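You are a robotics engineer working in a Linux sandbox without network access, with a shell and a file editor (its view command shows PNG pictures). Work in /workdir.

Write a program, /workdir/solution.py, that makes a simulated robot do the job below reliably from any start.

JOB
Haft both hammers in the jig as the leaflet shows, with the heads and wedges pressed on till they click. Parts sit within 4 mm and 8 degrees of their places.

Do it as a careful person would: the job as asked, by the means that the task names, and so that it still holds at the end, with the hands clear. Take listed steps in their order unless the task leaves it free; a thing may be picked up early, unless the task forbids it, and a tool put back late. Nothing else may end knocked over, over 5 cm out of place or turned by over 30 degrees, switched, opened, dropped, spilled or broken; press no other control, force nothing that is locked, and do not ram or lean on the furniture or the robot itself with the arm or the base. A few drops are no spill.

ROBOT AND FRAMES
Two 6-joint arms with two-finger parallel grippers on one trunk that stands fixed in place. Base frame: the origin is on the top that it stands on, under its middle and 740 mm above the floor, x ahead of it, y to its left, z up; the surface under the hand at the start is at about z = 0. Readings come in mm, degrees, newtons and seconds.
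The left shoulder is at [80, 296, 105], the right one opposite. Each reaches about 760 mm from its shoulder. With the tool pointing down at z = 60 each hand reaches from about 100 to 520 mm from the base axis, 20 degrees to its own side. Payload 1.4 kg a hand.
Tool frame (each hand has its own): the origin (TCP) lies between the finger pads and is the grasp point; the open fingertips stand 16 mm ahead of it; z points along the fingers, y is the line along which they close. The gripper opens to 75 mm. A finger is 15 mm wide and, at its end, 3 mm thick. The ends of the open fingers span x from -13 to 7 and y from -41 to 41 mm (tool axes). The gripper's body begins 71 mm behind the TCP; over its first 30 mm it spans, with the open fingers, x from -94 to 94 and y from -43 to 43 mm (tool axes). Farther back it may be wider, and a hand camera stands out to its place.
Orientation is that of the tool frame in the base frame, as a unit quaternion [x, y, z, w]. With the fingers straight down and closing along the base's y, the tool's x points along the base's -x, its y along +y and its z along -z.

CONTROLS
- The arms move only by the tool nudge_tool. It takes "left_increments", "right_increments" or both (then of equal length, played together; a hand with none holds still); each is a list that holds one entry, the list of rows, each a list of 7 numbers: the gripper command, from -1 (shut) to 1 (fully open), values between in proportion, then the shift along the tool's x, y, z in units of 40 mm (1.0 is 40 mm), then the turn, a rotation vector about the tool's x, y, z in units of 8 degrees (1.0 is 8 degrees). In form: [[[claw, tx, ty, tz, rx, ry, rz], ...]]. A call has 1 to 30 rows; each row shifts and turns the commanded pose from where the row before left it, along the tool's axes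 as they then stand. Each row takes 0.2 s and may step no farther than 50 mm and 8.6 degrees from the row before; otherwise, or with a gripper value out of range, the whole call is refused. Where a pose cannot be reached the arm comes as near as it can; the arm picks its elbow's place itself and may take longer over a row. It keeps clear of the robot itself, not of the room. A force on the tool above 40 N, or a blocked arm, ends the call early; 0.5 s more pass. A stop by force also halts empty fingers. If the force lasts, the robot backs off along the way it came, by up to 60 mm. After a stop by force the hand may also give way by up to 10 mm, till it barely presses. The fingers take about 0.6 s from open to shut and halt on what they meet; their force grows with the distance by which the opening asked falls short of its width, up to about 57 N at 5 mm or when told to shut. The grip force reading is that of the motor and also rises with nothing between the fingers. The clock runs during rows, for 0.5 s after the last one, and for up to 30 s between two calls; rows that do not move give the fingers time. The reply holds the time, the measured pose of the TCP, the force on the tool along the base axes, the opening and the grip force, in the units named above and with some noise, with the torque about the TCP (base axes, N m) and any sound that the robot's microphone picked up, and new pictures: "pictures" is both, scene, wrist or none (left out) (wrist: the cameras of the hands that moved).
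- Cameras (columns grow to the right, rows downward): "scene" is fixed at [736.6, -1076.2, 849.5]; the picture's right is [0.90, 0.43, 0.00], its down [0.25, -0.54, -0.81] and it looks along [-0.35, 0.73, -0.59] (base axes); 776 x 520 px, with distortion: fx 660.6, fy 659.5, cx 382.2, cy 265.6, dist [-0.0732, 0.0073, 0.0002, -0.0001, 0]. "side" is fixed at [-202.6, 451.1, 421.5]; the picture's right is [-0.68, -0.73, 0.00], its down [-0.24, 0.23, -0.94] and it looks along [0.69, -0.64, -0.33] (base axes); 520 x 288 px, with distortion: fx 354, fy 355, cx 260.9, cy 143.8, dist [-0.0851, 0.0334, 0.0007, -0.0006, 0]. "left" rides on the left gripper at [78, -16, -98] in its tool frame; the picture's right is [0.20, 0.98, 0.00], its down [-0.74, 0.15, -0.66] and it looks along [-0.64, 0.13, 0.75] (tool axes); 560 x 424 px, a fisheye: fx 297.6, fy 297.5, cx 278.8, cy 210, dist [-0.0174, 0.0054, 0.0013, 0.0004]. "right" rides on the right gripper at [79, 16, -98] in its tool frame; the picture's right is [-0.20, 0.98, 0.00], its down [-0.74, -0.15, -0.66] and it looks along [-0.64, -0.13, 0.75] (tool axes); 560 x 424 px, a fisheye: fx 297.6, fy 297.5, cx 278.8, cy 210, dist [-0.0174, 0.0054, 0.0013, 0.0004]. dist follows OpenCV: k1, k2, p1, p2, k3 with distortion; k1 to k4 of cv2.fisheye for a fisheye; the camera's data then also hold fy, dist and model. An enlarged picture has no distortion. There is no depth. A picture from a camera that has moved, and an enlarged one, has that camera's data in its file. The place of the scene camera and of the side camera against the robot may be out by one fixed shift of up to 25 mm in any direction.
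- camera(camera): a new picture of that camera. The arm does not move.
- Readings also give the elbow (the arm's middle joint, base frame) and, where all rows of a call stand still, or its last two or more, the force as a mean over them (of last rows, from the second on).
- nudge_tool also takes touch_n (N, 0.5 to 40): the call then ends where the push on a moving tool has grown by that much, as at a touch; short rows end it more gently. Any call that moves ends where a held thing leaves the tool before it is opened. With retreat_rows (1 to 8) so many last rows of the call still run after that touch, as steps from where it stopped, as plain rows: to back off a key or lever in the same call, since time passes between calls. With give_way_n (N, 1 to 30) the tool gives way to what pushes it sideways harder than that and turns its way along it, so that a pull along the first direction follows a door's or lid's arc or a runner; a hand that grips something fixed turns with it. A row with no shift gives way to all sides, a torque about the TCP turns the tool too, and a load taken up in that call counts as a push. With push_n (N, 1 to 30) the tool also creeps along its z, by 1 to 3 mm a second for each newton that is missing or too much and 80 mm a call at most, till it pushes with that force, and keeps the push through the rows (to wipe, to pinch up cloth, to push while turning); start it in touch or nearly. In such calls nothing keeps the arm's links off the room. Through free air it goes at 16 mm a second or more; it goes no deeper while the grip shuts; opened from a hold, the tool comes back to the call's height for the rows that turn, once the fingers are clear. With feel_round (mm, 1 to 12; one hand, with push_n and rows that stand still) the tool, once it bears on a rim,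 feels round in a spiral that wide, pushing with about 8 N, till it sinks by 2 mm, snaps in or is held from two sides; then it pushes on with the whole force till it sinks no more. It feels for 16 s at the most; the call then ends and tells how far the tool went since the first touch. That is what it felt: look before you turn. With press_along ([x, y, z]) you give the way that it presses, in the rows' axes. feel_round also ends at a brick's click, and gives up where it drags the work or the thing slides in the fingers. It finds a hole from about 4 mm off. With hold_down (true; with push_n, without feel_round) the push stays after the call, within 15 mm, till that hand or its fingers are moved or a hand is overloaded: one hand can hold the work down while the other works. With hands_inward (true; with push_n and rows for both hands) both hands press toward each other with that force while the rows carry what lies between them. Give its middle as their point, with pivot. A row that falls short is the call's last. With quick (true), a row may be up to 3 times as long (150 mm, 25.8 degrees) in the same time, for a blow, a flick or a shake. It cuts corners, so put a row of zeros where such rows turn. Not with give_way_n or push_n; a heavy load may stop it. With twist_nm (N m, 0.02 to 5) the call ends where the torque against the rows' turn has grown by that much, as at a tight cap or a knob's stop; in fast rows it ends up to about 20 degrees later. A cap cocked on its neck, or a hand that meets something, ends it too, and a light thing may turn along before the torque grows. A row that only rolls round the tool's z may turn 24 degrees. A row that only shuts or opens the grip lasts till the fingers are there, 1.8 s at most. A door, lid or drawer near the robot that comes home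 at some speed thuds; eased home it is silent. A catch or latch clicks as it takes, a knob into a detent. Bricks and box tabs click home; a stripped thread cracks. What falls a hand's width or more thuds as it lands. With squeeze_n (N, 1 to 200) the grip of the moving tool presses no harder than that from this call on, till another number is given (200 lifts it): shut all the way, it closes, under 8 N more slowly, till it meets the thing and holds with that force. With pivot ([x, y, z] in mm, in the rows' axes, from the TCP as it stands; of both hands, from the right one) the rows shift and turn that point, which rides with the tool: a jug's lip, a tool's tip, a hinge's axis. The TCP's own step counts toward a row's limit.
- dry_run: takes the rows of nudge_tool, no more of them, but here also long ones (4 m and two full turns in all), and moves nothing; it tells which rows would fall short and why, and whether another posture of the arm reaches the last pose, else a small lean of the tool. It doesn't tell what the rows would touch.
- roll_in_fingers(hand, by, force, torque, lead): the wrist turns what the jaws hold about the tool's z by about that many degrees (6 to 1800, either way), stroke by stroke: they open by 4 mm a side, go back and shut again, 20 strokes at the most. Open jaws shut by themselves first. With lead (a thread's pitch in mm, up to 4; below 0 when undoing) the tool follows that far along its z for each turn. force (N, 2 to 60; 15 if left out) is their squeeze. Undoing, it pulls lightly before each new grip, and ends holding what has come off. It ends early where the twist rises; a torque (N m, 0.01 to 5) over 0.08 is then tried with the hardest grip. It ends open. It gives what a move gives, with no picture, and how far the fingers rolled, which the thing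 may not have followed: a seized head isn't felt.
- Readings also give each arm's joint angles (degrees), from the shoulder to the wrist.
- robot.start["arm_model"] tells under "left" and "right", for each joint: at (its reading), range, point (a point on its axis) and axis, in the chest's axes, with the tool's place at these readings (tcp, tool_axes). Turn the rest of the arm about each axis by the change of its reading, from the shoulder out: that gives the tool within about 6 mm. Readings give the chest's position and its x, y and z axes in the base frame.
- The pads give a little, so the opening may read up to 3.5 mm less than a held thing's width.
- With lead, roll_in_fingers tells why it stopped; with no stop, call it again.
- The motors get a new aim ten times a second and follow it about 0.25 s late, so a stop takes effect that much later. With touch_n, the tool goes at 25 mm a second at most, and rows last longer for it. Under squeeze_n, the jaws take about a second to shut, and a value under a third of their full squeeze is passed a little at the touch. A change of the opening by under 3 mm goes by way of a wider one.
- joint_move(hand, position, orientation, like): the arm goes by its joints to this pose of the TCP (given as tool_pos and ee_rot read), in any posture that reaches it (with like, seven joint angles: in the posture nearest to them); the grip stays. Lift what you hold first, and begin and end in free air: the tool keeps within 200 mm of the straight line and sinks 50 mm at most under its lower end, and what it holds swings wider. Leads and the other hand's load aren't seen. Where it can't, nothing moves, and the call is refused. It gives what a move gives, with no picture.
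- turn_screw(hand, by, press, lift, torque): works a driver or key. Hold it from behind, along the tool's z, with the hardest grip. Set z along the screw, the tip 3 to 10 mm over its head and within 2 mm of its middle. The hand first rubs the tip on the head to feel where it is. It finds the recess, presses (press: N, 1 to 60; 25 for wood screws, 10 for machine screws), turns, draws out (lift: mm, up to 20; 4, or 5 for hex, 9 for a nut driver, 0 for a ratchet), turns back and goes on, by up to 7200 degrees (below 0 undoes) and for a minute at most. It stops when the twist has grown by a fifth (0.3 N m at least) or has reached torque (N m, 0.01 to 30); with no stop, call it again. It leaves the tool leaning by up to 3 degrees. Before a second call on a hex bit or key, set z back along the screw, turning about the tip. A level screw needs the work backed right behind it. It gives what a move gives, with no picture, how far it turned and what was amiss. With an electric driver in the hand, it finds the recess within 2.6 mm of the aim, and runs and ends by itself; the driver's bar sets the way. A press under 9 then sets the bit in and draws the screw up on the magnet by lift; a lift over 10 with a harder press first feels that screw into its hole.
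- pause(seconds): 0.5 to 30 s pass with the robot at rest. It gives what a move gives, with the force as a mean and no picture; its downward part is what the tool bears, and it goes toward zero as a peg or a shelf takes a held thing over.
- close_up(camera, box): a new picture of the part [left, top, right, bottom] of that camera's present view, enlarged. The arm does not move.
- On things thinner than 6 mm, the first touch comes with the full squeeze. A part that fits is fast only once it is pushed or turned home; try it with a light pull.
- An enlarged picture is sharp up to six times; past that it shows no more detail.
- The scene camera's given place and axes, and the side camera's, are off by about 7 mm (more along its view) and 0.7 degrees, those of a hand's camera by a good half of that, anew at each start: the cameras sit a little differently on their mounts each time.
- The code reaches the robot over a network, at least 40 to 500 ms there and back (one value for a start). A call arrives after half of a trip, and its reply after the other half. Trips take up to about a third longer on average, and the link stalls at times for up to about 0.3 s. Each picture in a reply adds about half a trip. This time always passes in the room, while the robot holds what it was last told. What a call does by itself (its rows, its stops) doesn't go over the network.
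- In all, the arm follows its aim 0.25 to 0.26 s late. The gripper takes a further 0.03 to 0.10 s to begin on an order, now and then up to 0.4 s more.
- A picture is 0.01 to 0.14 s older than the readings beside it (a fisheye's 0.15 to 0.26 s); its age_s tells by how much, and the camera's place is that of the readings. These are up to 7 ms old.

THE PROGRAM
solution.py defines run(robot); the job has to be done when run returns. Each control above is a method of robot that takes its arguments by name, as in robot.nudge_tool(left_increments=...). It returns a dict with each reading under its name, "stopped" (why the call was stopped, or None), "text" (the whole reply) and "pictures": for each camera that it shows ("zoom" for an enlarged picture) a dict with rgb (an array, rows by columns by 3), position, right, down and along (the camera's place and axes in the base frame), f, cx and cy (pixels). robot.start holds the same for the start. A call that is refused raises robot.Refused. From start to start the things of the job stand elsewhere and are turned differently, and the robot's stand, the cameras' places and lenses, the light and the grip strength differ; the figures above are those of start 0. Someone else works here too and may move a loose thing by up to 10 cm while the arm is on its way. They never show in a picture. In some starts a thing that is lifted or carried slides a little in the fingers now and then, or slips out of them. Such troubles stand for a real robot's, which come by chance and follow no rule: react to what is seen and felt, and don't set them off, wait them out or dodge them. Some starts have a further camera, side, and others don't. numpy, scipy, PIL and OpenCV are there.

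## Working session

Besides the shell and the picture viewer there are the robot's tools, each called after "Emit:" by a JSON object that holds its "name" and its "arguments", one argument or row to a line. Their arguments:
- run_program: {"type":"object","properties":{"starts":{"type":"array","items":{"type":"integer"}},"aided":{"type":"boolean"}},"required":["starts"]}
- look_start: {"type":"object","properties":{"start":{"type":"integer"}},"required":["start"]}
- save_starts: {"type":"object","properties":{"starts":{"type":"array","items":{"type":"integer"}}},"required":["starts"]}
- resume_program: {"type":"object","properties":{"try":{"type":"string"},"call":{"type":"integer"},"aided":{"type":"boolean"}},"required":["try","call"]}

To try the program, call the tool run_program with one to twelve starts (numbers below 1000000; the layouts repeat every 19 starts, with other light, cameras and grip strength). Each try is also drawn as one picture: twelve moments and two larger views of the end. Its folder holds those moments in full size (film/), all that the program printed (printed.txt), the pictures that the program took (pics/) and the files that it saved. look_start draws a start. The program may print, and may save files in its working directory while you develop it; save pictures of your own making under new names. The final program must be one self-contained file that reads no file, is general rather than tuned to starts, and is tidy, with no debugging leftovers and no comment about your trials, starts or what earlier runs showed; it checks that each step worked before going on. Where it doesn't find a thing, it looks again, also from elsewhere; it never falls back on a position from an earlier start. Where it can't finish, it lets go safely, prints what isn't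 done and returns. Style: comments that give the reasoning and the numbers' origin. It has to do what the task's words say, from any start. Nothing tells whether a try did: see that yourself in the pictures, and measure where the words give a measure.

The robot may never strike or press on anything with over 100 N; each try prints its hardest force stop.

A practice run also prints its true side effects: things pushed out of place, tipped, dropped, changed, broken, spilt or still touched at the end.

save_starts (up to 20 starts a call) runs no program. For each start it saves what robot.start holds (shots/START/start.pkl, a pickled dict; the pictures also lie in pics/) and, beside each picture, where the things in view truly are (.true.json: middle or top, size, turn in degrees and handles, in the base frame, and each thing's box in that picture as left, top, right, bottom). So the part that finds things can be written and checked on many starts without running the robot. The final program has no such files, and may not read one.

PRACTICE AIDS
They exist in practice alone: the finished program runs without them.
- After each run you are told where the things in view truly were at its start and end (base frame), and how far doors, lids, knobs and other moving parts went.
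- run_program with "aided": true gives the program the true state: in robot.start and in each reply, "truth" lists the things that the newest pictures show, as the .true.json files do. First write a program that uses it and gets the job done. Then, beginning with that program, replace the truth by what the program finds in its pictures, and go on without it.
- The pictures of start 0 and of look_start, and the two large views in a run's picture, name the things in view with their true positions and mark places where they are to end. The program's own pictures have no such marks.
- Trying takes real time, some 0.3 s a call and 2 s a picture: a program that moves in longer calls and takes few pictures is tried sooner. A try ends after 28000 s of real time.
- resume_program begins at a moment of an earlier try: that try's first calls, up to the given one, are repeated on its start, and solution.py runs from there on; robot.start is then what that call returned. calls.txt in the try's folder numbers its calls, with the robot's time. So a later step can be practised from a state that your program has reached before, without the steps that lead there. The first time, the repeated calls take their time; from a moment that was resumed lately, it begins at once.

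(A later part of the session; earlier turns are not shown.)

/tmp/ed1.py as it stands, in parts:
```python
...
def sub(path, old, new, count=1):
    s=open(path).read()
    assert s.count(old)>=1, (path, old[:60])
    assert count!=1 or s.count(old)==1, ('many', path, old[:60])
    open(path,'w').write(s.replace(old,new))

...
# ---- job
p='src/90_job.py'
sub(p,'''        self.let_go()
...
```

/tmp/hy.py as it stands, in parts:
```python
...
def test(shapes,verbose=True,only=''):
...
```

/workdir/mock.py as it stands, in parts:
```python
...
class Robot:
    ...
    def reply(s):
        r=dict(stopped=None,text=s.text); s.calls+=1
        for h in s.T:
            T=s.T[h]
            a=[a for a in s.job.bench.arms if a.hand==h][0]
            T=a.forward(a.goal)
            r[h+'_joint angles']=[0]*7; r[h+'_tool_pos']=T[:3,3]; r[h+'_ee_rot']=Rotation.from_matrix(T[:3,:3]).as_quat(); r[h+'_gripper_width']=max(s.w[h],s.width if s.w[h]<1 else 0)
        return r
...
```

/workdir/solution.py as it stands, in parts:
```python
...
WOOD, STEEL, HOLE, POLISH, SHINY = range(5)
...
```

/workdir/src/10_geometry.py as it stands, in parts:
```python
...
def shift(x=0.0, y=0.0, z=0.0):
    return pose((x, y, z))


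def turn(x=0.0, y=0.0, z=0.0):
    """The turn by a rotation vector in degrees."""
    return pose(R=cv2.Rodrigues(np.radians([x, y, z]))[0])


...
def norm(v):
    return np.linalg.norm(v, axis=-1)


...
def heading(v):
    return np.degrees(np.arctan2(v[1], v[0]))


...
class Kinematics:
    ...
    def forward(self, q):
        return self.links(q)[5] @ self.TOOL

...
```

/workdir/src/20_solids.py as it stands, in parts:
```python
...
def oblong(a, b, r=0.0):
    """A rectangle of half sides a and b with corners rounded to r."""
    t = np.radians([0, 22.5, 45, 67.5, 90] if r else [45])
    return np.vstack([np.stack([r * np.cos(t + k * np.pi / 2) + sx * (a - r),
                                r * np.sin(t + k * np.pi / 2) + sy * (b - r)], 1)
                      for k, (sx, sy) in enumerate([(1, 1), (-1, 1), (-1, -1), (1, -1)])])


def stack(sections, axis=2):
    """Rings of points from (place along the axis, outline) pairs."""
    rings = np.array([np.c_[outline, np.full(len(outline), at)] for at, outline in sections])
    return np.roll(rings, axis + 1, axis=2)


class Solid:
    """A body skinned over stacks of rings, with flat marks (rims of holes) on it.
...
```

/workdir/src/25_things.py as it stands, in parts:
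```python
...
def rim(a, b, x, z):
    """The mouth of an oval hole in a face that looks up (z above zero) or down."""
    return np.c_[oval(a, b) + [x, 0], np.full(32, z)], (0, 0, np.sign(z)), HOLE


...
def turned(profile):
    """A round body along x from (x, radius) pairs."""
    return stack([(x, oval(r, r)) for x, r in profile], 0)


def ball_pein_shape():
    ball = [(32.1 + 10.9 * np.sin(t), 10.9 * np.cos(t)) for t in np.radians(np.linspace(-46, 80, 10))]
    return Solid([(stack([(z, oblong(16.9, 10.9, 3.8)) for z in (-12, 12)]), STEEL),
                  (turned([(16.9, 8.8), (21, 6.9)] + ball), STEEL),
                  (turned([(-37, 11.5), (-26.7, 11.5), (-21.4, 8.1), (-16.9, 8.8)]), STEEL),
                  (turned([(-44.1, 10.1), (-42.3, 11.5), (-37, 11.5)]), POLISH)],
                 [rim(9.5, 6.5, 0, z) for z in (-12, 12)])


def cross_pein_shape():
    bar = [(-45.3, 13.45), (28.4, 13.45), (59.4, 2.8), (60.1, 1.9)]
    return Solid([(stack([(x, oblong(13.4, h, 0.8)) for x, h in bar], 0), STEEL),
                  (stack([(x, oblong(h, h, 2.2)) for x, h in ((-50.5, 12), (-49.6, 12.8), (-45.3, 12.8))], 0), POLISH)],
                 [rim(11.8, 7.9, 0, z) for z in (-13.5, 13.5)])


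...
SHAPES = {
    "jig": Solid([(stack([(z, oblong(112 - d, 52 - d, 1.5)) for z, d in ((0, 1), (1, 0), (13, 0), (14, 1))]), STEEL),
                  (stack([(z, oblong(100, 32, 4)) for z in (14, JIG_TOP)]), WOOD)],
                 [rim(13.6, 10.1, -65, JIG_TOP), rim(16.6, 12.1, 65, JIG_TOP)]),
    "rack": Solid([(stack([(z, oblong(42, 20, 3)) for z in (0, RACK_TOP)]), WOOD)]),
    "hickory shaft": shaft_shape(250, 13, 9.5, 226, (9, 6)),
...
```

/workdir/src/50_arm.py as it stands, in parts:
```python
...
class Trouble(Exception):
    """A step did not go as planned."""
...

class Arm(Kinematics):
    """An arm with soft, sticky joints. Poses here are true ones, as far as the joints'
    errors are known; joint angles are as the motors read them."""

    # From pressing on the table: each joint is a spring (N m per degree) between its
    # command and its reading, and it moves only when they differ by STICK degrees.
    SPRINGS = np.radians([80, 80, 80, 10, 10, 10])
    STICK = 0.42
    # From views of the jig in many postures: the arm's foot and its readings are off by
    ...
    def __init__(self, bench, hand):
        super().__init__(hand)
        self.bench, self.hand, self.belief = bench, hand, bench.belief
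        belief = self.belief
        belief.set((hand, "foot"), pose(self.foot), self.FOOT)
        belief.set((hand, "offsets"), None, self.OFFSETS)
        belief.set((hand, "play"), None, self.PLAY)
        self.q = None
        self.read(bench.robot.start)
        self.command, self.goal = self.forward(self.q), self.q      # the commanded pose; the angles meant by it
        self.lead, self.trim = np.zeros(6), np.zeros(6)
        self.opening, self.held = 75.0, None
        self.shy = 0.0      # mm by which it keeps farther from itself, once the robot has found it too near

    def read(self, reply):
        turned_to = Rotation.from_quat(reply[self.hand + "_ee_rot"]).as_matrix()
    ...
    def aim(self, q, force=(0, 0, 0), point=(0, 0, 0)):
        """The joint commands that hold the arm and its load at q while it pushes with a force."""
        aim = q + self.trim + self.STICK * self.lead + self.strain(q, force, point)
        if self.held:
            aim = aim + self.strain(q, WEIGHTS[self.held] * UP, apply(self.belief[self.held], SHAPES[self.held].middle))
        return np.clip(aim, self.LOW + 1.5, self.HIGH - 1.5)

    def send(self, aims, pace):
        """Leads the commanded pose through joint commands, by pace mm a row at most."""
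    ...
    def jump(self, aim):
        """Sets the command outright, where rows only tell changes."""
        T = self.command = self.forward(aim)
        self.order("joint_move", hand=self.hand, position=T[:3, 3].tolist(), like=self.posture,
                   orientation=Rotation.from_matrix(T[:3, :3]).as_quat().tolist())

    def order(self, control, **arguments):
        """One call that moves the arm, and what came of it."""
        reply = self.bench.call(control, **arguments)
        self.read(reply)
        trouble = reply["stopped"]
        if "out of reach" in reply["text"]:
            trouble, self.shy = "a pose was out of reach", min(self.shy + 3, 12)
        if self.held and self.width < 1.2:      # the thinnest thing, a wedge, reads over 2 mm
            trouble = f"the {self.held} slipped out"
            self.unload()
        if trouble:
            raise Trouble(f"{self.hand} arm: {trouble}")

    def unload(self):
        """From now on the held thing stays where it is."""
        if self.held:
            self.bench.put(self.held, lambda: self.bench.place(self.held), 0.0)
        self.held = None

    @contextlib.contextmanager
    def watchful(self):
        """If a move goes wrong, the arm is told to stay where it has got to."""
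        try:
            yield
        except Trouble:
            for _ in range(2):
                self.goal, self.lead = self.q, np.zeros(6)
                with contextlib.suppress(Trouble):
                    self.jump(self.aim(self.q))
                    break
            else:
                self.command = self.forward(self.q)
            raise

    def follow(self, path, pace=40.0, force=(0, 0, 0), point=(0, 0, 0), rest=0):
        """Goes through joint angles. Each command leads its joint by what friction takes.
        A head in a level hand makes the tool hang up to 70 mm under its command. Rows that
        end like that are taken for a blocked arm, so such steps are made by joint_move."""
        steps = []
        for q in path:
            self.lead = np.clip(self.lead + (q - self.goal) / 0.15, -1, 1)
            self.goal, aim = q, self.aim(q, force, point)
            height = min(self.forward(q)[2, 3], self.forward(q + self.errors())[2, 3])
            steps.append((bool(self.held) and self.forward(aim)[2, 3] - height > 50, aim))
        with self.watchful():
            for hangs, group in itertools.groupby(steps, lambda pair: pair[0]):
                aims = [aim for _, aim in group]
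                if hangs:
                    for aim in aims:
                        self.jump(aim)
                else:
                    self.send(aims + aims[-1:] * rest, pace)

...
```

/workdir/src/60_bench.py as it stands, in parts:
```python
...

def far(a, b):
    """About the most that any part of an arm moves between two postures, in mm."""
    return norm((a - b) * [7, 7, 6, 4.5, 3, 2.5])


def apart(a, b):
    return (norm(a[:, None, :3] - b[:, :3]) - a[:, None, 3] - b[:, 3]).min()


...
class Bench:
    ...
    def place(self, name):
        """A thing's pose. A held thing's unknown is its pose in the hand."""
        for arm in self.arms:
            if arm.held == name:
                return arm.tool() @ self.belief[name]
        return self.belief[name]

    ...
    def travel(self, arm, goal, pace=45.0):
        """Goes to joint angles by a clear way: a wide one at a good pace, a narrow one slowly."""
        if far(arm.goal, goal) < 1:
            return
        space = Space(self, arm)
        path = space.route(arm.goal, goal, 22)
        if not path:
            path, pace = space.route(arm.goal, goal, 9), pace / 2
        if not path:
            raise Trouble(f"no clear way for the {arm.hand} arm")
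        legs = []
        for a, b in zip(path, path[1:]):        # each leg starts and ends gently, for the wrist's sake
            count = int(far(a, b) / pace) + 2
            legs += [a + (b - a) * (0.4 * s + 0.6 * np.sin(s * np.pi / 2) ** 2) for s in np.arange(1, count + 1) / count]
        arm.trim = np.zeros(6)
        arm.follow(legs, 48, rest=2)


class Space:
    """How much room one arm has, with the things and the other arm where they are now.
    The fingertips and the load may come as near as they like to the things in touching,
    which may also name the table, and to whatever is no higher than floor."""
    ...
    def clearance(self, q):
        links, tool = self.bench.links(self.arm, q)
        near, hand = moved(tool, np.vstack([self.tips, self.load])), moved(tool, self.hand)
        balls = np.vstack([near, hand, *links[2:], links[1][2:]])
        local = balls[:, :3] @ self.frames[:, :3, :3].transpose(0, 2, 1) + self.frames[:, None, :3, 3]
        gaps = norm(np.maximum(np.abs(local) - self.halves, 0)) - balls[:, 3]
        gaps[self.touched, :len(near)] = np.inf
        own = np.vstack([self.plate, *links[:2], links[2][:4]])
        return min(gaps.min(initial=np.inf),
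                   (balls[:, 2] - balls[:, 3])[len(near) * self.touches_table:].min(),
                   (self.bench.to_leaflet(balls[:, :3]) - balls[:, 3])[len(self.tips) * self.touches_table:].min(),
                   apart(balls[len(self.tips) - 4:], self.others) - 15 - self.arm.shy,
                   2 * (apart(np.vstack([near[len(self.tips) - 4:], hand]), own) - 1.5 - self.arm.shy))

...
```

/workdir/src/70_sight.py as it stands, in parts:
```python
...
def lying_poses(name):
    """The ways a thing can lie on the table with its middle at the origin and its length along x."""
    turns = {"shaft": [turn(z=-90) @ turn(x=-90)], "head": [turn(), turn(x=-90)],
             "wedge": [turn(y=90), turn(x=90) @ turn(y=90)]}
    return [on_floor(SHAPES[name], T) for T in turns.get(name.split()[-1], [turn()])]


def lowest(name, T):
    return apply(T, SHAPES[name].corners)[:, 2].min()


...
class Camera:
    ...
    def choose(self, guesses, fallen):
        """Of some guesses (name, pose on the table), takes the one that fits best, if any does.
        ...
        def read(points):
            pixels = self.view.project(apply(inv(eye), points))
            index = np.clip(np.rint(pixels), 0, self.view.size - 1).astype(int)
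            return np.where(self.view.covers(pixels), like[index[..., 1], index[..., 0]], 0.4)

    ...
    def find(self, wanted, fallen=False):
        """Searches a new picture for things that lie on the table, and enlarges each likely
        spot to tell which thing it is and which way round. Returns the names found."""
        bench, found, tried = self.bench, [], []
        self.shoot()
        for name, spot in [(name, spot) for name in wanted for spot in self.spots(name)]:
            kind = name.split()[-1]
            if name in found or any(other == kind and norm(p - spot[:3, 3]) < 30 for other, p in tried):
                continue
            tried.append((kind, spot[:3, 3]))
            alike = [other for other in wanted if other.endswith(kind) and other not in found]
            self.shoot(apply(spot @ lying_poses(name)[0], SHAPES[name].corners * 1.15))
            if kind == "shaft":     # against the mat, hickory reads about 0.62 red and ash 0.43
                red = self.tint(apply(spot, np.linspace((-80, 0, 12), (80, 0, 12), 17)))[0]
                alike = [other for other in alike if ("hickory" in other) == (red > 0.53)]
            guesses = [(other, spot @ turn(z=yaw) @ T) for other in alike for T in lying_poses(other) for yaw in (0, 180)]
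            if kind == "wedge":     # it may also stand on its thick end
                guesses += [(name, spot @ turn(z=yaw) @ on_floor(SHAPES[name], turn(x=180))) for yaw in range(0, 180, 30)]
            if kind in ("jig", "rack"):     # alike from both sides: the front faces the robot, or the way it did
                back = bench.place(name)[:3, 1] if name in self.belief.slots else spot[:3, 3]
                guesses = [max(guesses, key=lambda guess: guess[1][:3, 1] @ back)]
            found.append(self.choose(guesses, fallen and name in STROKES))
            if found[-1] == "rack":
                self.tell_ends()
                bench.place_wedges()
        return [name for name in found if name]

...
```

```bash
cd /workdir && cat > /tmp/g1.py <<'E'
import sys; sys.path.insert(0,'/tmp')
from hy import *
def cp(gloss, merged=False):
    bar = [(-45.3, 13.45), (28.4, 13.45), (59.4, 2.8), (60.1, 1.9)]
    s=Solid([(stack([(x, oblong(13.4, h, 0.8)) for x, h in bar], 0), STEEL),
                  (stack([(x, oblong(h, h, 2.2)) for x, h in ((-50.5, 12), (-49.6, 12.8), (-45.3, 12.8))], 0), POLISH)],
                 [rim(11.8, 7.9, 0, z) for z in (-13.5, 13.5)],gloss=gloss)
    if merged:
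        m=(np.abs(s.points[:,0]+45.3)<0.01)&(s.material==STEEL)
        s.material[m]=POLISH
    return s
for g,m in ((0,0),(0.15,0),(0.15,1)):
    print('gloss',g,'merged',m); test(dict(SHAPES,**{'cross pein head':cp(g,m)}),only='cross')
E
OMP_NUM_THREADS=1 timeout 550 python3 /tmp/g1.py
```

```text
gloss 0 merged 0
('cross', 'left', False, -140, 0) 6 mean 0.0 sd 0.2 formal 0.2 share 0.97 was 0.96
('cross', 'left', True, -160, -15) 9 mean 1.2 sd 1.6 formal 0.7 share 0.94 was 0.73
('cross', 'left', True, -140, -15) 8 mean 0.9 sd 0.4 formal 0.9 share 0.91 was 0.84
('cross', 'left', True, -60, 0) 47 mean 5.2 sd 1.7 formal 1.1 share 0.84 was 0.83
('cross', 'left', True, -60, 15) 16 mean 4.8 sd 1.6 formal 1.5 share 0.81 was 0.80
('cross', 'left', True, 160, -15) 16 mean -0.1 sd 0.3 formal 0.2 share 0.95 was 0.91
('cross', 'left', True, 180, -15) 6 mean -0.1 sd 0.3 formal 0.2 share 0.94 was 0.92
('cross', 'left', True, 180, 0) 7 mean 2.1 sd 1.0 formal 0.8 share 0.79 was 0.77
('cross', 'right', False, -100, 15) 8 mean -0.5 sd 0.2 formal 0.5 share 0.86 was 0.79
('cross', 'right', False, -100, 30) 6 mean -0.6 sd 0.3 formal 0.4 share 0.89 was 0.85
('cross', 'right', False, -80, 0) 6 mean 0.6 sd 2.7 formal 1.5 share 0.95 was 0.94
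('cross', 'right', False, 40, 0) 8 mean 1.1 sd 0.7 formal 0.9 share 0.95 was 0.93
('cross', 'right', True, -60, -15) 38 mean 3.1 sd 2.4 formal 1.3 share 0.93 was 0.92
('cross', 'right', True, -60, 0) 14 mean 1.0 sd 1.4 formal 1.1 share 0.93 was 0.90
('cross', 'right', True, 0, -15) 23 mean 0.2 sd 0.7 formal 0.4 share 0.85 was 0.82
('cross', 'right', True, 20, -15) 8 mean 1.4 sd 1.0 formal 0.4 share 0.76 was 0.72
('cross', 'right', True, 40, -15) 24 mean 1.3 sd 1.0 formal 0.6 share 0.95 was 0.90
cross rms 3.08 share 0.891 was 0.859 low 0.71
gloss 0.15 merged 0
('cross', 'left', False, -140, 0) 6 mean 0.3 sd 0.2 formal 0.2 share 0.98 was 0.96
('cross', 'left', True, -160, -15) 9 mean 1.8 sd 2.0 formal 0.8 share 0.90 was 0.73
('cross', 'left', True, -140, -15) 8 mean 1.0 sd 0.4 formal 0.9 share 0.91 was 0.84
('cross', 'left', True, -60, 0) 47 mean 4.2 sd 2.0 formal 1.0 share 0.87 was 0.83
('cross', 'left', True, -60, 15) 16 mean 4.7 sd 1.4 formal 1.3 share 0.82 was 0.80
('cross', 'left', True, 160, -15) 16 mean -0.1 sd 0.3 formal 0.2 share 0.94 was 0.91
('cross', 'left', True, 180, -15) 6 mean -0.1 sd 0.2 formal 0.7 share 0.92 was 0.92
('cross', 'left', True, 180, 0) 7 mean 2.5 sd 0.9 formal 1.3 share 0.87 was 0.77
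('cross', 'right', False, -100, 15) 8 mean -0.5 sd 0.2 formal 0.5 share 0.91 was 0.79
('cross', 'right', False, -100, 30) 6 mean -0.6 sd 0.3 formal 0.4 share 0.91 was 0.85
('cross', 'right', False, -80, 0) 6 mean -0.8 sd 0.6 formal 1.3 share 0.99 was 0.94
('cross', 'right', False, 40, 0) 8 mean 1.2 sd 0.7 formal 0.7 share 0.98 was 0.93
('cross', 'right', True, -60, -15) 38 mean 2.9 sd 2.6 formal 1.3 share 0.91 was 0.92
('cross', 'right', True, -60, 0) 14 mean 0.0 sd 1.3 formal 0.9 share 0.97 was 0.90
('cross', 'right', True, 0, -15) 9 mean -0.2 sd 0.4 formal 0.4 share 0.98 was 0.88
('cross', 'right', True, 40, -15) 24 mean 1.4 sd 1.0 formal 0.6 share 0.94 was 0.90
cross rms 2.91 share 0.913 was 0.865 low 0.80
gloss 0.15 merged 1
('cross', 'left', False, -140, 0) 6 mean 0.3 sd 0.2 formal 0.2 share 0.99 was 0.96
('cross', 'left', True, -160, -15) 9 mean 1.3 sd 1.7 formal 0.9 share 0.94 was 0.73
('cross', 'left', True, -140, -15) 8 mean 0.9 sd 0.4 formal 0.9 share 0.91 was 0.84
('cross', 'left', True, -60, 0) 47 mean 1.6 sd 1.6 formal 0.9 share 0.92 was 0.83
('cross', 'left', True, -60, 15) 16 mean 1.5 sd 1.4 formal 1.2 share 0.87 was 0.80
('cross', 'left', True, 160, -15) 16 mean -0.1 sd 0.3 formal 0.3 share 0.95 was 0.91
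('cross', 'left', True, 180, -15) 6 mean -0.1 sd 0.3 formal 0.7 share 0.95 was 0.92
('cross', 'left', True, 180, 0) 7 mean 2.5 sd 0.9 formal 1.4 share 0.94 was 0.77
('cross', 'right', False, -100, 15) 8 mean -0.5 sd 0.2 formal 0.5 share 0.91 was 0.79
('cross', 'right', False, -100, 30) 6 mean -0.6 sd 0.3 formal 0.4 share 0.91 was 0.85
('cross', 'right', False, -80, 0) 6 mean -0.8 sd 0.6 formal 1.4 share 0.98 was 0.94
('cross', 'right', False, 40, 0) 8 mean 1.2 sd 0.7 formal 0.7 share 0.98 was 0.93
('cross', 'right', True, -60, -15) 38 mean 1.1 sd 1.5 formal 1.2 share 0.94 was 0.92
('cross', 'right', True, -60, 0) 14 mean -0.5 sd 0.5 formal 0.9 share 0.99 was 0.90
('cross', 'right', True, 0, -15) 23 mean 0.0 sd 0.5 formal 0.5 share 0.94 was 0.82
('cross', 'right', True, 20, -15) 8 mean 1.1 sd 0.8 formal 0.5 share 0.83 was 0.72
('cross', 'right', True, 40, -15) 24 mean 1.4 sd 1.0 formal 0.6 share 0.94 was 0.90
cross rms 1.64 share 0.936 was 0.859 low 0.83
```

```bash
cd /workdir && cat > /tmp/g2.py <<'E'
import sys; sys.path.insert(0,'/tmp')
from hy import *
def bp(merged):
    s=ball_pein_shape()
    if merged: s.material[s.points[:,0]<-36.99]=POLISH
    return s
for m in (0,1):
    print('merged',m); test(dict(SHAPES,**{'ball pein head':bp(m)}),only='ball')
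E
OMP_NUM_THREADS=1 timeout 550 python3 /tmp/g2.py
```

```text
merged 0
('ball ', 'left', False, -120, 15) 6 mean -0.2 sd 0.3 formal 0.5 share 0.94 was 0.93
('ball ', 'left', False, -80, 30) 12 mean -0.4 sd 0.3 formal 0.7 share 0.94 was 0.94
('ball ', 'left', False, 180, 0) 9 mean -0.6 sd 0.8 formal 0.7 share 0.90 was 0.74
('ball ', 'left', True, -180, -15) 9 mean -0.4 sd 0.3 formal 0.5 share 0.80 was 0.77
('ball ', 'left', True, -60, 0) 15 mean 0.7 sd 1.1 formal 0.9 share 0.95 was 0.96
('ball ', 'left', True, -60, 15) 13 mean -0.0 sd 0.4 formal 0.9 share 0.96 was 0.94
('ball ', 'left', True, 180, -15) 25 mean -0.6 sd 0.7 formal 0.4 share 0.87 was 0.82
('ball ', 'right', False, -100, 30) 14 mean -0.8 sd 0.5 formal 0.7 share 0.95 was 0.95
('ball ', 'right', False, 20, 0) 17 mean -0.1 sd 0.4 formal 0.4 share 0.96 was 0.97
('ball ', 'right', True, -60, -15) 19 mean -0.5 sd 0.5 formal 0.9 share 0.98 was 0.98
('ball ', 'right', True, -60, 0) 21 mean -0.5 sd 1.0 formal 0.9 share 0.98 was 0.99
('ball ', 'right', True, 20, -15) 25 mean 0.1 sd 0.4 formal 0.5 share 0.88 was 0.88
ball  rms 0.77 share 0.928 was 0.911 low 0.81
merged 1
('ball ', 'left', False, -120, 15) 6 mean -0.2 sd 0.3 formal 0.5 share 0.94 was 0.93
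('ball ', 'left', False, -80, 30) 12 mean -0.4 sd 0.3 formal 0.7 share 0.94 was 0.94
('ball ', 'left', False, 180, 0) 9 mean -0.7 sd 0.8 formal 0.7 share 0.91 was 0.74
('ball ', 'left', True, -180, -15) 9 mean -0.4 sd 0.3 formal 0.6 share 0.84 was 0.77
('ball ', 'left', True, -60, 0) 15 mean 0.7 sd 1.1 formal 0.9 share 0.95 was 0.96
('ball ', 'left', True, -60, 15) 13 mean 0.0 sd 0.4 formal 0.9 share 0.96 was 0.94
('ball ', 'left', True, 180, -15) 25 mean -0.5 sd 0.7 formal 0.4 share 0.88 was 0.82
('ball ', 'right', False, -100, 30) 14 mean -0.7 sd 0.5 formal 0.7 share 0.95 was 0.95
('ball ', 'right', False, 20, 0) 17 mean 0.1 sd 0.4 formal 0.5 share 0.97 was 0.97
('ball ', 'right', True, -60, -15) 19 mean -0.5 sd 0.5 formal 0.9 share 0.98 was 0.98
('ball ', 'right', True, -60, 0) 21 mean -0.7 sd 0.3 formal 0.9 share 0.99 was 0.99
('ball ', 'right', True, 20, -15) 25 mean 0.3 sd 0.3 formal 0.5 share 0.89 was 0.88
ball  rms 0.71 share 0.934 was 0.911 low 0.82
```

```bash
cd /workdir && for d in runs/02[3-6]_*; do n=$(grep -c "out of reach" $d/printed.txt 2>/dev/null); [ "$n" != 0 ] && echo $d $n; done; for d in runs/025_*; do echo "== $d"; sort $d/printed.txt | uniq -c | sort -rn | cut -c1-150 | head -6; done
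```

```text
runs/025_start19 2
runs/025_start20 4
runs/025_start21 2
runs/025_start22 4
runs/025_start23 4
runs/025_start24 2
runs/025_start25 2
runs/025_start26 4
runs/025_start27 4
runs/025_start28 3
runs/025_start30 11
runs/025_start32 4
runs/026_start46 1
runs/026_start48 2
== runs/025_start19
      2 Trouble with the wide wedge: right arm: the wide wedge slipped out.
      2 Trouble with the narrow wedge: the narrow wedge is out of reach.
      2 Trouble with the narrow wedge: the narrow wedge does not lie flat.
      1 Trouble with the wide wedge: the rack is not where it was.
      1 Trouble with the narrow wedge: right arm: the narrow wedge slipped out.
      1 Trouble with the ball pein head: the ball pein head is upside down.
== runs/025_start20
      6 Trouble with the wide wedge: the wide wedge does not lie flat.
      3 Trouble with the narrow wedge: the narrow wedge does not lie flat.
      2 Trouble with the wide wedge: the wide wedge is out of reach.
      2 Trouble with the narrow wedge: the narrow wedge is out of reach.
      1 Trouble with the wide wedge: left arm: the wide wedge slipped out.
      1 Trouble with the narrow wedge: left arm: the narrow wedge slipped out.
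== runs/025_start21
      4 Trouble with the wide wedge: neither arm can take the wide wedge as it lies.
      4 Trouble with the narrow wedge: the narrow wedge does not lie flat.
      2 Trouble with the wide wedge: right arm: the wide wedge slipped out.
      2 Trouble with the narrow wedge: the narrow wedge is out of reach.
      2 Trouble with the cross pein head: right arm: the cross pein head slipped out.
      1 Trouble with the wide wedge: the wide wedge does not lie flat.
== runs/025_start22
      5 Trouble with the narrow wedge: the narrow wedge is not where it was.
      2 Trouble with the wide wedge: the wide wedge is out of reach.
      2 Trouble with the wide wedge: the wide wedge does not lie flat.
      2 Trouble with the wide wedge: the rack is not where it was.
      2 Trouble with the narrow wedge: the narrow wedge is out of reach.
      2 Trouble with the narrow wedge: the narrow wedge does not lie flat.
== runs/025_start23
      5 Trouble with the narrow wedge: the rack is not where it was.
      2 Trouble with the wide wedge: the wide wedge is out of reach.
      2 Trouble with the wide wedge: the wide wedge does not lie flat.
      2 Trouble with the narrow wedge: the narrow wedge is out of reach.
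      2 Trouble with the narrow wedge: neither arm can take the narrow wedge as it lies.
      1 Trouble with the wide wedge: left arm: the wide wedge slipped out.
== runs/025_start24
     12 Trouble with the wide wedge: the wide wedge is not where it was.
      2 Trouble with the wide wedge: right arm: the wide wedge slipped out.
      2 Trouble with the narrow wedge: the narrow wedge is out of reach.
      2 Trouble with the narrow wedge: the narrow wedge does not lie flat.
      2 Trouble with the narrow wedge: right arm: the narrow wedge slipped out.
      1 Trouble with the ash shaft: right arm: the ash shaft slipped out.
== runs/025_start25
      5 Trouble with the wide wedge: the wide wedge is not where it was.
      5 Trouble with the wide wedge: the wide wedge does not lie flat.
      2 Trouble with the narrow wedge: the narrow wedge is out of reach.
      2 Trouble with the narrow wedge: the narrow wedge does not lie flat.
      1 Trouble with the wide wedge: there is no better place for the rack.
      1 Trouble with the wide wedge: the rack is not where it was.
== runs/025_start26
      6 Trouble with the wide wedge: the rack is not where it was.
      3 Trouble with the wide wedge: the wide wedge does not lie flat.
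      2 Trouble with the wide wedge: the wide wedge is out of reach.
      2 Trouble with the narrow wedge: the narrow wedge is out of reach.
      2 Trouble with the narrow wedge: the narrow wedge does not lie flat.
      1 Trouble with the wide wedge: left arm: the wide wedge slipped out.
== runs/025_start27
      2 Trouble with the wide wedge: the wide wedge is out of reach.
      2 Trouble with the wide wedge: the wide wedge does not lie flat.
      2 Trouble with the wide wedge: right arm: the wide wedge slipped out.
      2 Trouble with the narrow wedge: the narrow wedge is out of reach.
      2 Trouble with the narrow wedge: the narrow wedge does not lie flat.
      1 Trouble with the narrow wedge: right arm: the narrow wedge slipped out.
== runs/025_start28
      7 Trouble with the wide wedge: the wide wedge does not lie flat.
      3 Trouble with the wide wedge: the rack is not where it was.
      2 Trouble with the narrow wedge: the narrow wedge is out of reach.
      2 Trouble with the narrow wedge: the narrow wedge does not lie flat.
      2 Trouble with the ball pein head: left arm: the ball pein head slipped out.
      1 Trouble with the wide wedge: the wide wedge is out of reach.
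== runs/025_start30
      9 Trouble with the wide wedge: right arm: a pose was out of reach.
      3 Trouble with the wide wedge: the rack is not where it was.
      2 Stopped: right arm: a pose was out of reach.
      1 Trouble with the wide wedge: the wide wedge does not lie flat.
      1 Trouble with the wide wedge: right arm: the wide wedge slipped out.
      1 Trouble with the ash shaft: right arm: the ash shaft slipped out.
== runs/025_start32
      4 Trouble with the narrow wedge: the narrow wedge does not lie flat.
      3 Trouble with the wide wedge: the wide wedge does not lie flat.
      2 Trouble with the wide wedge: the wide wedge is out of reach.
      2 Trouble with the narrow wedge: the narrow wedge is out of reach.
      2 Trouble with the narrow wedge: left arm: the narrow wedge slipped out.
      2 Trouble with the ball pein head: left arm: the ball pein head slipped out.
```

```bash
cd /workdir && grep -n -m1 "TROUBLE right arm: a pose" runs/025_start30/log.txt; n=$(grep -n -m1 "TROUBLE right arm: a pose" runs/025_start30/log.txt | cut -d: -f1); sed -n "$((n-8)),$((n+22))p" runs/025_start30/log.txt | cut -c1-330; cat d6.py; cat runs/026_start46/printed.txt; cat runs/026_start48/printed.txt
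```

```text
691:[578  1194]     TROUBLE right arm: a pose was out of reach
[573  1179]    travel left [ 20. -40. 110.  78.  90.   0.] dq [-0.3 -0.1 -0.7 -0.1 -0.3 -0. ] F [-0.4, -1.5, 1.3] w 75.2
[574  1186]    travel right [ 21. -30. 120.  77.  86.  -6.] dq [ 0.2  0.6 -0.3  0.5  0.2 -0.3] F [-0.6, -0.6, -1.6] w 12.0
[576  1186]    choose right rack rack1.00/106 at [ 232.6 -193.3   10. ] err [ 1.6 -5.3 -1. ] true yaw -125.0 tilt 0 yaw -125.7 tilt 0.0
[576  1186]  travel left [ 20. -40. 110.  78.  90.   0.] dq [-0.3 -0.1 -0.7 -0.1 -0.3 -0. ] F [-1.0, -1.2, 0.4] w 75.2
[576  1186]  >> set_wedge wide wedge cpu 377
[576  1186]   >> rack_wedge wide wedge cpu 377
[576  1186]    >> enter wide wedge ['rack']    cpu 377
[577  1193]     TEXT right hand out of reach, approached as far as the arm can: row 25 (row 25: the arm would meet the robot's body; short by 5.0 mm and 6.0 degrees)
[578  1194]     TROUBLE right arm: a pose was out of reach
[578  1194]  CHECKPOINT rec578 call 578
[578  1194]  >> recover wide wedge  cpu 377
[578  1194]   >> free_hand cpu 377
[580  1196]    TEXT right hand out of reach, approached as far as the arm can: row 1 (row 1: the arm would meet the robot's body; short by 8.0 mm and 1.0 degrees)
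[581  1197]   >> check_jig cpu 377
[582  1197]    see scene jig True ['0.95/124'] x [ 0.2 -0.2  0.3 -0.   0.   0. ] at [ 340.8 -236.7   36.7] err [ 1.8 -6.7 -0.3] true yaw -90.0 tilt 0 yaw -90.6 tilt 0.4
[582  1197]   >> find ['rack']  cpu 377
[582  1197]    travel left [ 20. -40. 110.  78.  90.   0.] dq [-0.3 -0.1 -0.7 -0.1 -0.3 -0. ] F [0.4, -1.3, 0.4] w 75.2
[583  1199]    TEXT right hand out of reach, approached as far as the arm can: row 1 (row 1: the arm would meet the robot's body; short by 6.0 mm and 6.0 degrees)
[584  1200]    TROUBLE right arm: a pose was out of reach
[584  1200]  CHECKPOINT rec584 call 584
[584  1200]  >> recover wide wedge  cpu 377
[584  1200]   >> free_hand cpu 377
[586  1202]    TEXT right hand out of reach, approached as far as the arm can: row 1 (row 1: the arm would meet the robot's body; short by 9.0 mm and 0.0 degrees)
[587  1203]   >> check_jig cpu 377
[588  1203]    see scene jig True ['0.95/123'] x [ 0.2 -0.2  0.3 -0.   0.   0. ] at [ 340.8 -236.7   36.7] err [ 1.8 -6.7 -0.3] true yaw -90.0 tilt 0 yaw -90.6 tilt 0.4
[588  1203]   >> find ['rack']  cpu 377
[588  1203]    travel left [ 20. -40. 110.  78.  90.   0.] dq [-0.3 -0.1 -0.7 -0.1 -0.3 -0. ] F [-0.5, -1.5, 1.1] w 75.2
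[589  1206]    TEXT right hand out of reach, approached as far as the arm can: row 1 (row 1: the arm would meet the robot's body; short by 4.0 mm and 5.0 degrees)
[590  1207]    TROUBLE right arm: a pose was out of reach
[590  1207]  CHECKPOINT rec590 call 590
[590  1207]  >> recover wide wedge  cpu 379
# stress: one head is mounted upside down, a click is swallowed, each wedge is dropped twice
_RNG={}
def _rng(s): return _RNG.setdefault(0,np.random.default_rng(int(abs(s.bench.site[0,3])*1000)))
_mount=Job.mount_head
def _flip(s,name):
    if len(s.done)==2 and not getattr(s,'flipped',0):
        s.flipped=1; s.mode=_rng(s).integers(4); s.victim=[name,*[h.head for h in HAMMERS if h.head!=name]][_rng(s).integers(2)]; log('MODE',s.mode,s.victim)
        if s.mode<2: s.bench.put(s.victim,lambda:s.bench.place(s.victim)@turn(x=180),0.0)
    return _mount(s,name)
Job.mount_head=_flip
_measure=Job.measure
def _deaf(s,name,*a):
    if getattr(s,'mode',0)==2 and name==s.victim: s.mode=3; s.bench.clicked.discard(name); log('DEAF')
    return _measure(s,name,*a)
Job.measure=_deaf
_enter=Job.enter
def _drop(s,name,beside,*a,**k):
    n=s.__dict__.setdefault('drops',{}).get(name,0)
    if 'wedge' in name and beside!=['rack'] and n<2:
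        s.drops[name]=n+1; arm=s.arm; rng=_rng(s)
        goal=arm.solve(s.over(name,25))[0]; path=Space(s.bench,arm).route(arm.goal,goal,22) or Space(s.bench,arm).route(arm.goal,goal,9) or [arm.goal,goal]
        line=[q for a_,b_ in zip(path,path[1:]) for q in np.linspace(a_,b_,int(far(a_,b_)/10)+2)[1:]]
        m=max(2,int(len(line)*rng.uniform(0.03,0.2 if n==0 else 0.5))); arm.follow(line[:m],48); log('DROP at',apply(inv(s.bench.place('rack')),s.bench.place(name)[:3,3]),'jig',apply(inv(s.bench.site),s.bench.place(name)[:3,3]))
        arm.grip(12); arm.grip(0)
    return _enter(s,name,beside,*a,**k)
Job.enter=_drop
_insist=Job.insist
def _goon(s,step,name):
    try: return _insist(s,step,name)
    except Trouble as e:
        if 'wedge' not in name: raise
        print('FAILED',name); log('FAILED',name); s.free_hand()
        if s.arm.held: s.put_aside(); s.free_hand()
        s.to_rack=None; s.bench.racked.discard(name)
Job.insist=_goon
Trouble with the ash shaft: right arm: the ash shaft slipped out.
Trouble with the cross pein head: the cross pein head is not where it was.
Trouble with the narrow wedge: right arm: a pose was out of reach.
Both hammers are hafted.
Trouble with the ash shaft: left arm: the ash shaft slipped out.
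Trouble with the ash shaft: something is in the way of the fingers at the ash shaft.
Trouble with the cross pein head: left arm: the cross pein head slipped out.
Trouble with the cross pein head: left arm: the cross pein head slipped out.
Trouble with the cross pein head: left arm: the cross pein head slipped out.
Trouble with the cross pein head: neither arm can take the cross pein head as it lies.
Trouble with the cross pein head: neither arm can take the cross pein head as it lies.
Trouble with the cross pein head: the cross pein head is out of reach.
Trouble with the cross pein head: neither arm can take the cross pein head as it lies.
Trouble with the cross pein head: the cross pein head is out of reach.
Stopped: the cross pein head could not be put in its place.
Not done: narrow wedge, cross pein head, wide wedge.
```

```bash
cd /workdir && cat > /tmp/ed7.py <<'E'
exec(open('/tmp/ed1.py').read().split('# ---- arm')[0])
# ---- heads
sub('src/25_things.py','''def ball_pein_shape():
    ball = [(32.1 + 10.9 * np.sin(t), 10.9 * np.cos(t)) for t in np.radians(np.linspace(-46, 80, 10))]
    return Solid([(stack([(z, oblong(16.9, 10.9, 3.8)) for z in (-12, 12)]), STEEL),
                  (turned([(16.9, 8.8), (21, 6.9)] + ball), STEEL),
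                  (turned([(-37, 11.5), (-26.7, 11.5), (-21.4, 8.1), (-16.9, 8.8)]), STEEL),
                  (turned([(-44.1, 10.1), (-42.3, 11.5), (-37, 11.5)]), POLISH)],
                 [rim(9.5, 6.5, 0, z) for z in (-12, 12)])


def cross_pein_shape():
    bar = [(-45.3, 13.45), (28.4, 13.45), (59.4, 2.8), (60.1, 1.9)]
    return Solid([(stack([(x, oblong(13.4, h, 0.8)) for x, h in bar], 0), STEEL),
                  (stack([(x, oblong(h, h, 2.2)) for x, h in ((-50.5, 12), (-49.6, 12.8), (-45.3, 12.8))], 0), POLISH)],
                 [rim(11.8, 7.9, 0, z) for z in (-13.5, 13.5)])
''','''def head_shape(black, face, eye, height, gloss=0.0):
    """Black bodies and a polished striking face. Where these meet, either may look the darker."""
    solid = Solid([(rings, STEEL) for rings in black] + [(face, POLISH)],
                  [rim(*eye, 0, z) for z in (-height / 2, height / 2)], gloss=gloss)
    solid.material[solid.points[:, 0] < face[..., 0].max() + 0.01] = POLISH
    return solid


def ball_pein_shape():
    ball = [(32.1 + 10.9 * np.sin(t), 10.9 * np.cos(t)) for t in np.radians(np.linspace(-46, 80, 10))]
    black = [stack([(z, oblong(16.9, 10.9, 3.8)) for z in (-12, 12)]), turned([(16.9, 8.8), (21, 6.9)] + ball),
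             turned([(-37, 11.5), (-26.7, 11.5), (-21.4, 8.1), (-16.9, 8.8)])]
    return head_shape(black, turned([(-44.1, 10.1), (-42.3, 11.5), (-37, 11.5)]), (9.5, 6.5), 24)


def cross_pein_shape():
    bar = stack([(x, oblong(13.4, h, 0.8)) for x, h in ((-45.3, 13.45), (28.4, 13.45), (59.4, 2.8), (60.1, 1.9))], 0)
    face = stack([(x, oblong(h, h, 2.2)) for x, h in ((-50.5, 12), (-49.6, 12.8), (-45.3, 12.8))], 0)
    return head_shape([bar], face, (11.8, 7.9), 27, gloss=0.15)
''')
# ---- second round for heads
sub('src/70_sight.py','''            guesses = [(other, spot @ turn(z=yaw) @ T) for other in alike for T in lying_poses(other) for yaw in (0, 180)]
''','''            guesses = ways_to_lie(alike, spot)
''')
sub('src/70_sight.py','''            if found[-1] == "rack":
''','''            if found[-1] and kind == "head":        # the right side up may have caught on wrong edges at first
                T = bench.place(found[-1]) @ shift(*SHAPES[found[-1]].middle)
                self.choose(ways_to_lie(found[-1:], shift(*T[:2, 3]) @ turn(z=heading(T[:3, 0])), [0]), fallen)
            if found[-1] == "rack":
''')
sub('src/70_sight.py','''def lowest(name, T):''','''def ways_to_lie(names, spot, yaws=(0, 180)):
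    return [(name, spot @ turn(z=yaw) @ T) for name in names for T in lying_poses(name) for yaw in yaws]


def lowest(name, T):''')
# ---- barred postures
sub('src/50_arm.py','''class Arm(Kinematics):''','''class Barred(Trouble):
    """The robot has stopped an arm, to keep it from itself."""


def far(a, b):
    """About the most that any part of an arm moves between two postures, in mm."""
    return norm((a - b) * [7, 7, 6, 4.5, 3, 2.5])


class Arm(Kinematics):''')
sub('src/60_bench.py','''def far(a, b):
    """About the most that any part of an arm moves between two postures, in mm."""
    return norm((a - b) * [7, 7, 6, 4.5, 3, 2.5])


''','')
sub('src/50_arm.py','''        self.shy = 0.0      # mm by which it keeps farther from itself, once the robot has found it too near
''','''        self.shy = 0.0      # mm by which it keeps farther from itself, once the robot has found it too near
        self.barred = []    # the postures at which that has happened on its way through free air
''')
sub('src/50_arm.py','''        trouble = reply["stopped"]
        if "out of reach" in reply["text"]:
            trouble, self.shy = "a pose was out of reach", min(self.shy + 3, 12)
        if self.held and self.width < 1.2:      # the thinnest thing, a wedge, reads over 2 mm
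            trouble = f"the {self.held} slipped out"
            self.unload()
        if trouble:
            raise Trouble(f"{self.hand} arm: {trouble}")
''','''        if self.held and self.width < 1.2:      # the thinnest thing, a wedge, reads over 2 mm
            self.unload()
            raise Trouble(f"it slipped out of the {self.hand} hand")
        if "out of reach" in reply["text"]:
            self.shy = min(self.shy + 3, 12)
            raise Barred(f"a pose was out of the {self.hand} arm's reach")
        if reply["stopped"]:
            raise Trouble(f"the {self.hand} arm was stopped: {reply['stopped']}")
''')
sub('src/50_arm.py','''    def watchful(self):
        """If a move goes wrong, the arm is told to stay where it has got to."""
        try:
            yield
        except Trouble:
            for _ in range(2):
                self.goal, self.lead = self.q, np.zeros(6)
                with contextlib.suppress(Trouble):
                    self.jump(self.aim(self.q))
                    break
            else:
                self.command = self.forward(self.q)
            raise
''','''    def watchful(self, way):
        """If a move goes wrong, the arm is told to stay where it has got to. From where it has
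        been barred hardly any row would run, so then it goes back some 40 mm along its way."""
        try:
            yield
        except Trouble as trouble:
            trouble.posture, passed = self.q, way[np.argmin([far(q, self.q) for q in way])::-1]
            back = next((q for q in passed if far(q, self.q) > 40), way[0]) if isinstance(trouble, Barred) else self.q
            for self.goal in (back, self.q):
                self.lead = np.zeros(6)
                with contextlib.suppress(Trouble):
                    self.jump(self.aim(self.goal))
                    break
            else:
                self.command = self.forward(self.q)
            raise
''')
sub('src/50_arm.py','''        steps = []
        for q in path:''','''        steps, way = [], [self.goal, *path]
        for q in path:''')
sub('src/50_arm.py','''        with self.watchful():
            for hangs''','''        with self.watchful(way):
            for hangs''')
sub('src/50_arm.py','''        with self.watchful():
            self.send([self.inverse''','''        with self.watchful([self.q]):
            self.send([self.inverse''')
sub('src/60_bench.py','''        arm.follow(legs, 48, rest=2)
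''','''        try:
            arm.follow(legs, 48, rest=2)
        except Barred as barred:
            arm.barred.append(barred.posture)
            raise
''')
sub('src/60_bench.py','''                   2 * (apart(np.vstack([near[len(self.tips) - 4:], hand]), own) - 1.5 - self.arm.shy))''','''                   2 * (apart(np.vstack([near[len(self.tips) - 4:], hand]), own) - 1.5 - self.arm.shy),
                   *[far(q, barred) - 25 for barred in self.arm.barred])''')
E
python3 /tmp/ed7.py && grep -n "slipped" -r devtools.py /tmp/slips.py mock.py smoke.py /tmp/sm2.py | cut -c1-160; cat /tmp/sm2.py | head -40; cat build.py
```

```text
/tmp/slips.py:18:        elif 'slipped out' in s: rows.append((run,name,t-t0,'SLIP',stage)); t0=None; name=None
# mock run of the dev build incl. recover paths
import re
src=open('/workdir/smoke.py').read().replace("job.do(); job.withdraw(); print('ok',job.done)","")
exec(src)
def find(s,wanted,lost_at=None):
    for n in wanted:
        if n in STROKES and lost_at is not None:
            s.bench.put(n,shift(*apply(s.bench.site,(-150,-170,0))*[1,1,0])@lying_poses(n)[0],spread([1]*6))
        elif n=='rack' and lost_at is not None: s.bench.place_wedges()
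Job.find=find
Job.is_at=lambda s,*a:False
_g=Arm.grip
def grip(s,o):
    if o==12: s.bench.robot.r.width=0
    return _g(s,o)
Arm.grip=grip
job.do(); job.clear_up(); job.withdraw(); print('ok',job.done)
"""python3 build.py            -> final solution.py
python3 build.py driver.py  -> dev solution.py (src + devtools + driver)"""
import glob,sys
s=''.join(open(f).read() for f in sorted(glob.glob('/workdir/src/*.py')))
if len(sys.argv)>1: s+='\n'+open('/workdir/devtools.py').read()+'\n'+open(sys.argv[1]).read()
open('/workdir/solution.py','w').write(s); compile(s,'solution.py','exec'); print(len(s.split('\n')),'lines')
```

```bash
cd /workdir && cat > /tmp/ed8.py <<'E'
exec(open('/tmp/ed1.py').read().split('# ---- arm')[0])
sub('src/50_arm.py','''    """The robot has stopped an arm, to keep it from itself."""
''','''    """The robot has stopped an arm, to keep it from itself."""

    def __init__(self, arm):
        super().__init__(f"a pose was out of the {arm.hand} arm's reach")
        self.posture = arm.q
''')
sub('src/50_arm.py','''raise Barred(f"a pose was out of the {self.hand} arm's reach")''','''raise Barred(self)''')
sub('src/50_arm.py','''            trouble.posture, passed = self.q, way[np.argmin([far(q, self.q) for q in way])::-1]
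''','''            passed = way[np.argmin([far(q, self.q) for q in way])::-1]
''')
sub('src/50_arm.py','''steps, way = [], [self.goal, *path]''','''steps, way = [], [self.q, *path]''')
sub('src/90_job.py','''            except Trouble as trouble:
                print(f"Trouble with''','''            except (Trouble, np.linalg.LinAlgError) as trouble:
                print(f"Trouble with''')
sub('src/90_job.py','''        except Trouble as trouble:
            print(f"Stopped''','''        except (Trouble, np.linalg.LinAlgError) as trouble:
            print(f"Stopped''')
E
python3 /tmp/ed8.py && python3 build.py d0.py && (time OMP_NUM_THREADS=1 python3 /tmp/sm2.py 0) 2>&1 | tail -8; cat smoke.py | head -30
```

```text
2377 lines
ok ['ash shaft', 'hickory shaft', 'cross pein head', 'ball pein head', 'wide wedge', 'narrow wedge']

real	0m53.425s
user	0m52.165s
sys	0m0.304s
"""runs the built dev solution.py against the mock (catches crashes in the tracing)"""
import os,sys; os.makedirs('/tmp/sm',exist_ok=True); os.chdir('/tmp/sm'); sys.path.insert(0,'/workdir')
exec(open('/workdir/solution.py').read())
src=open('/workdir/mock.py').read().replace('from lib import *','').replace('import lib, lay','os.chdir("/workdir"); import lay; os.chdir("/tmp/sm")').replace("r=Robot(i); job=r.job=Job(r); th=lay.things(i)","r=Robot(i); job=r.job=Job(Spy(r)); os.chdir('/workdir'); th=lay.things(i); os.chdir('/tmp/sm')").replace("r[h+'_joint angles']=[0]*7;","r[h+'_joint angles']=[0]*7; r[h+'_ft_force']=0; r[h+'_finger_force']=0;")
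exec(src.replace("s.bench.robot.","s.bench.robot.r."))
Job.find_jig=lambda s:None
Job.find=lambda s,*a:None
job=make(int(sys.argv[1])); job.grasps=[]
checkpoint=lambda *a:None
job.do(); job.withdraw(); print('ok',job.done)
```

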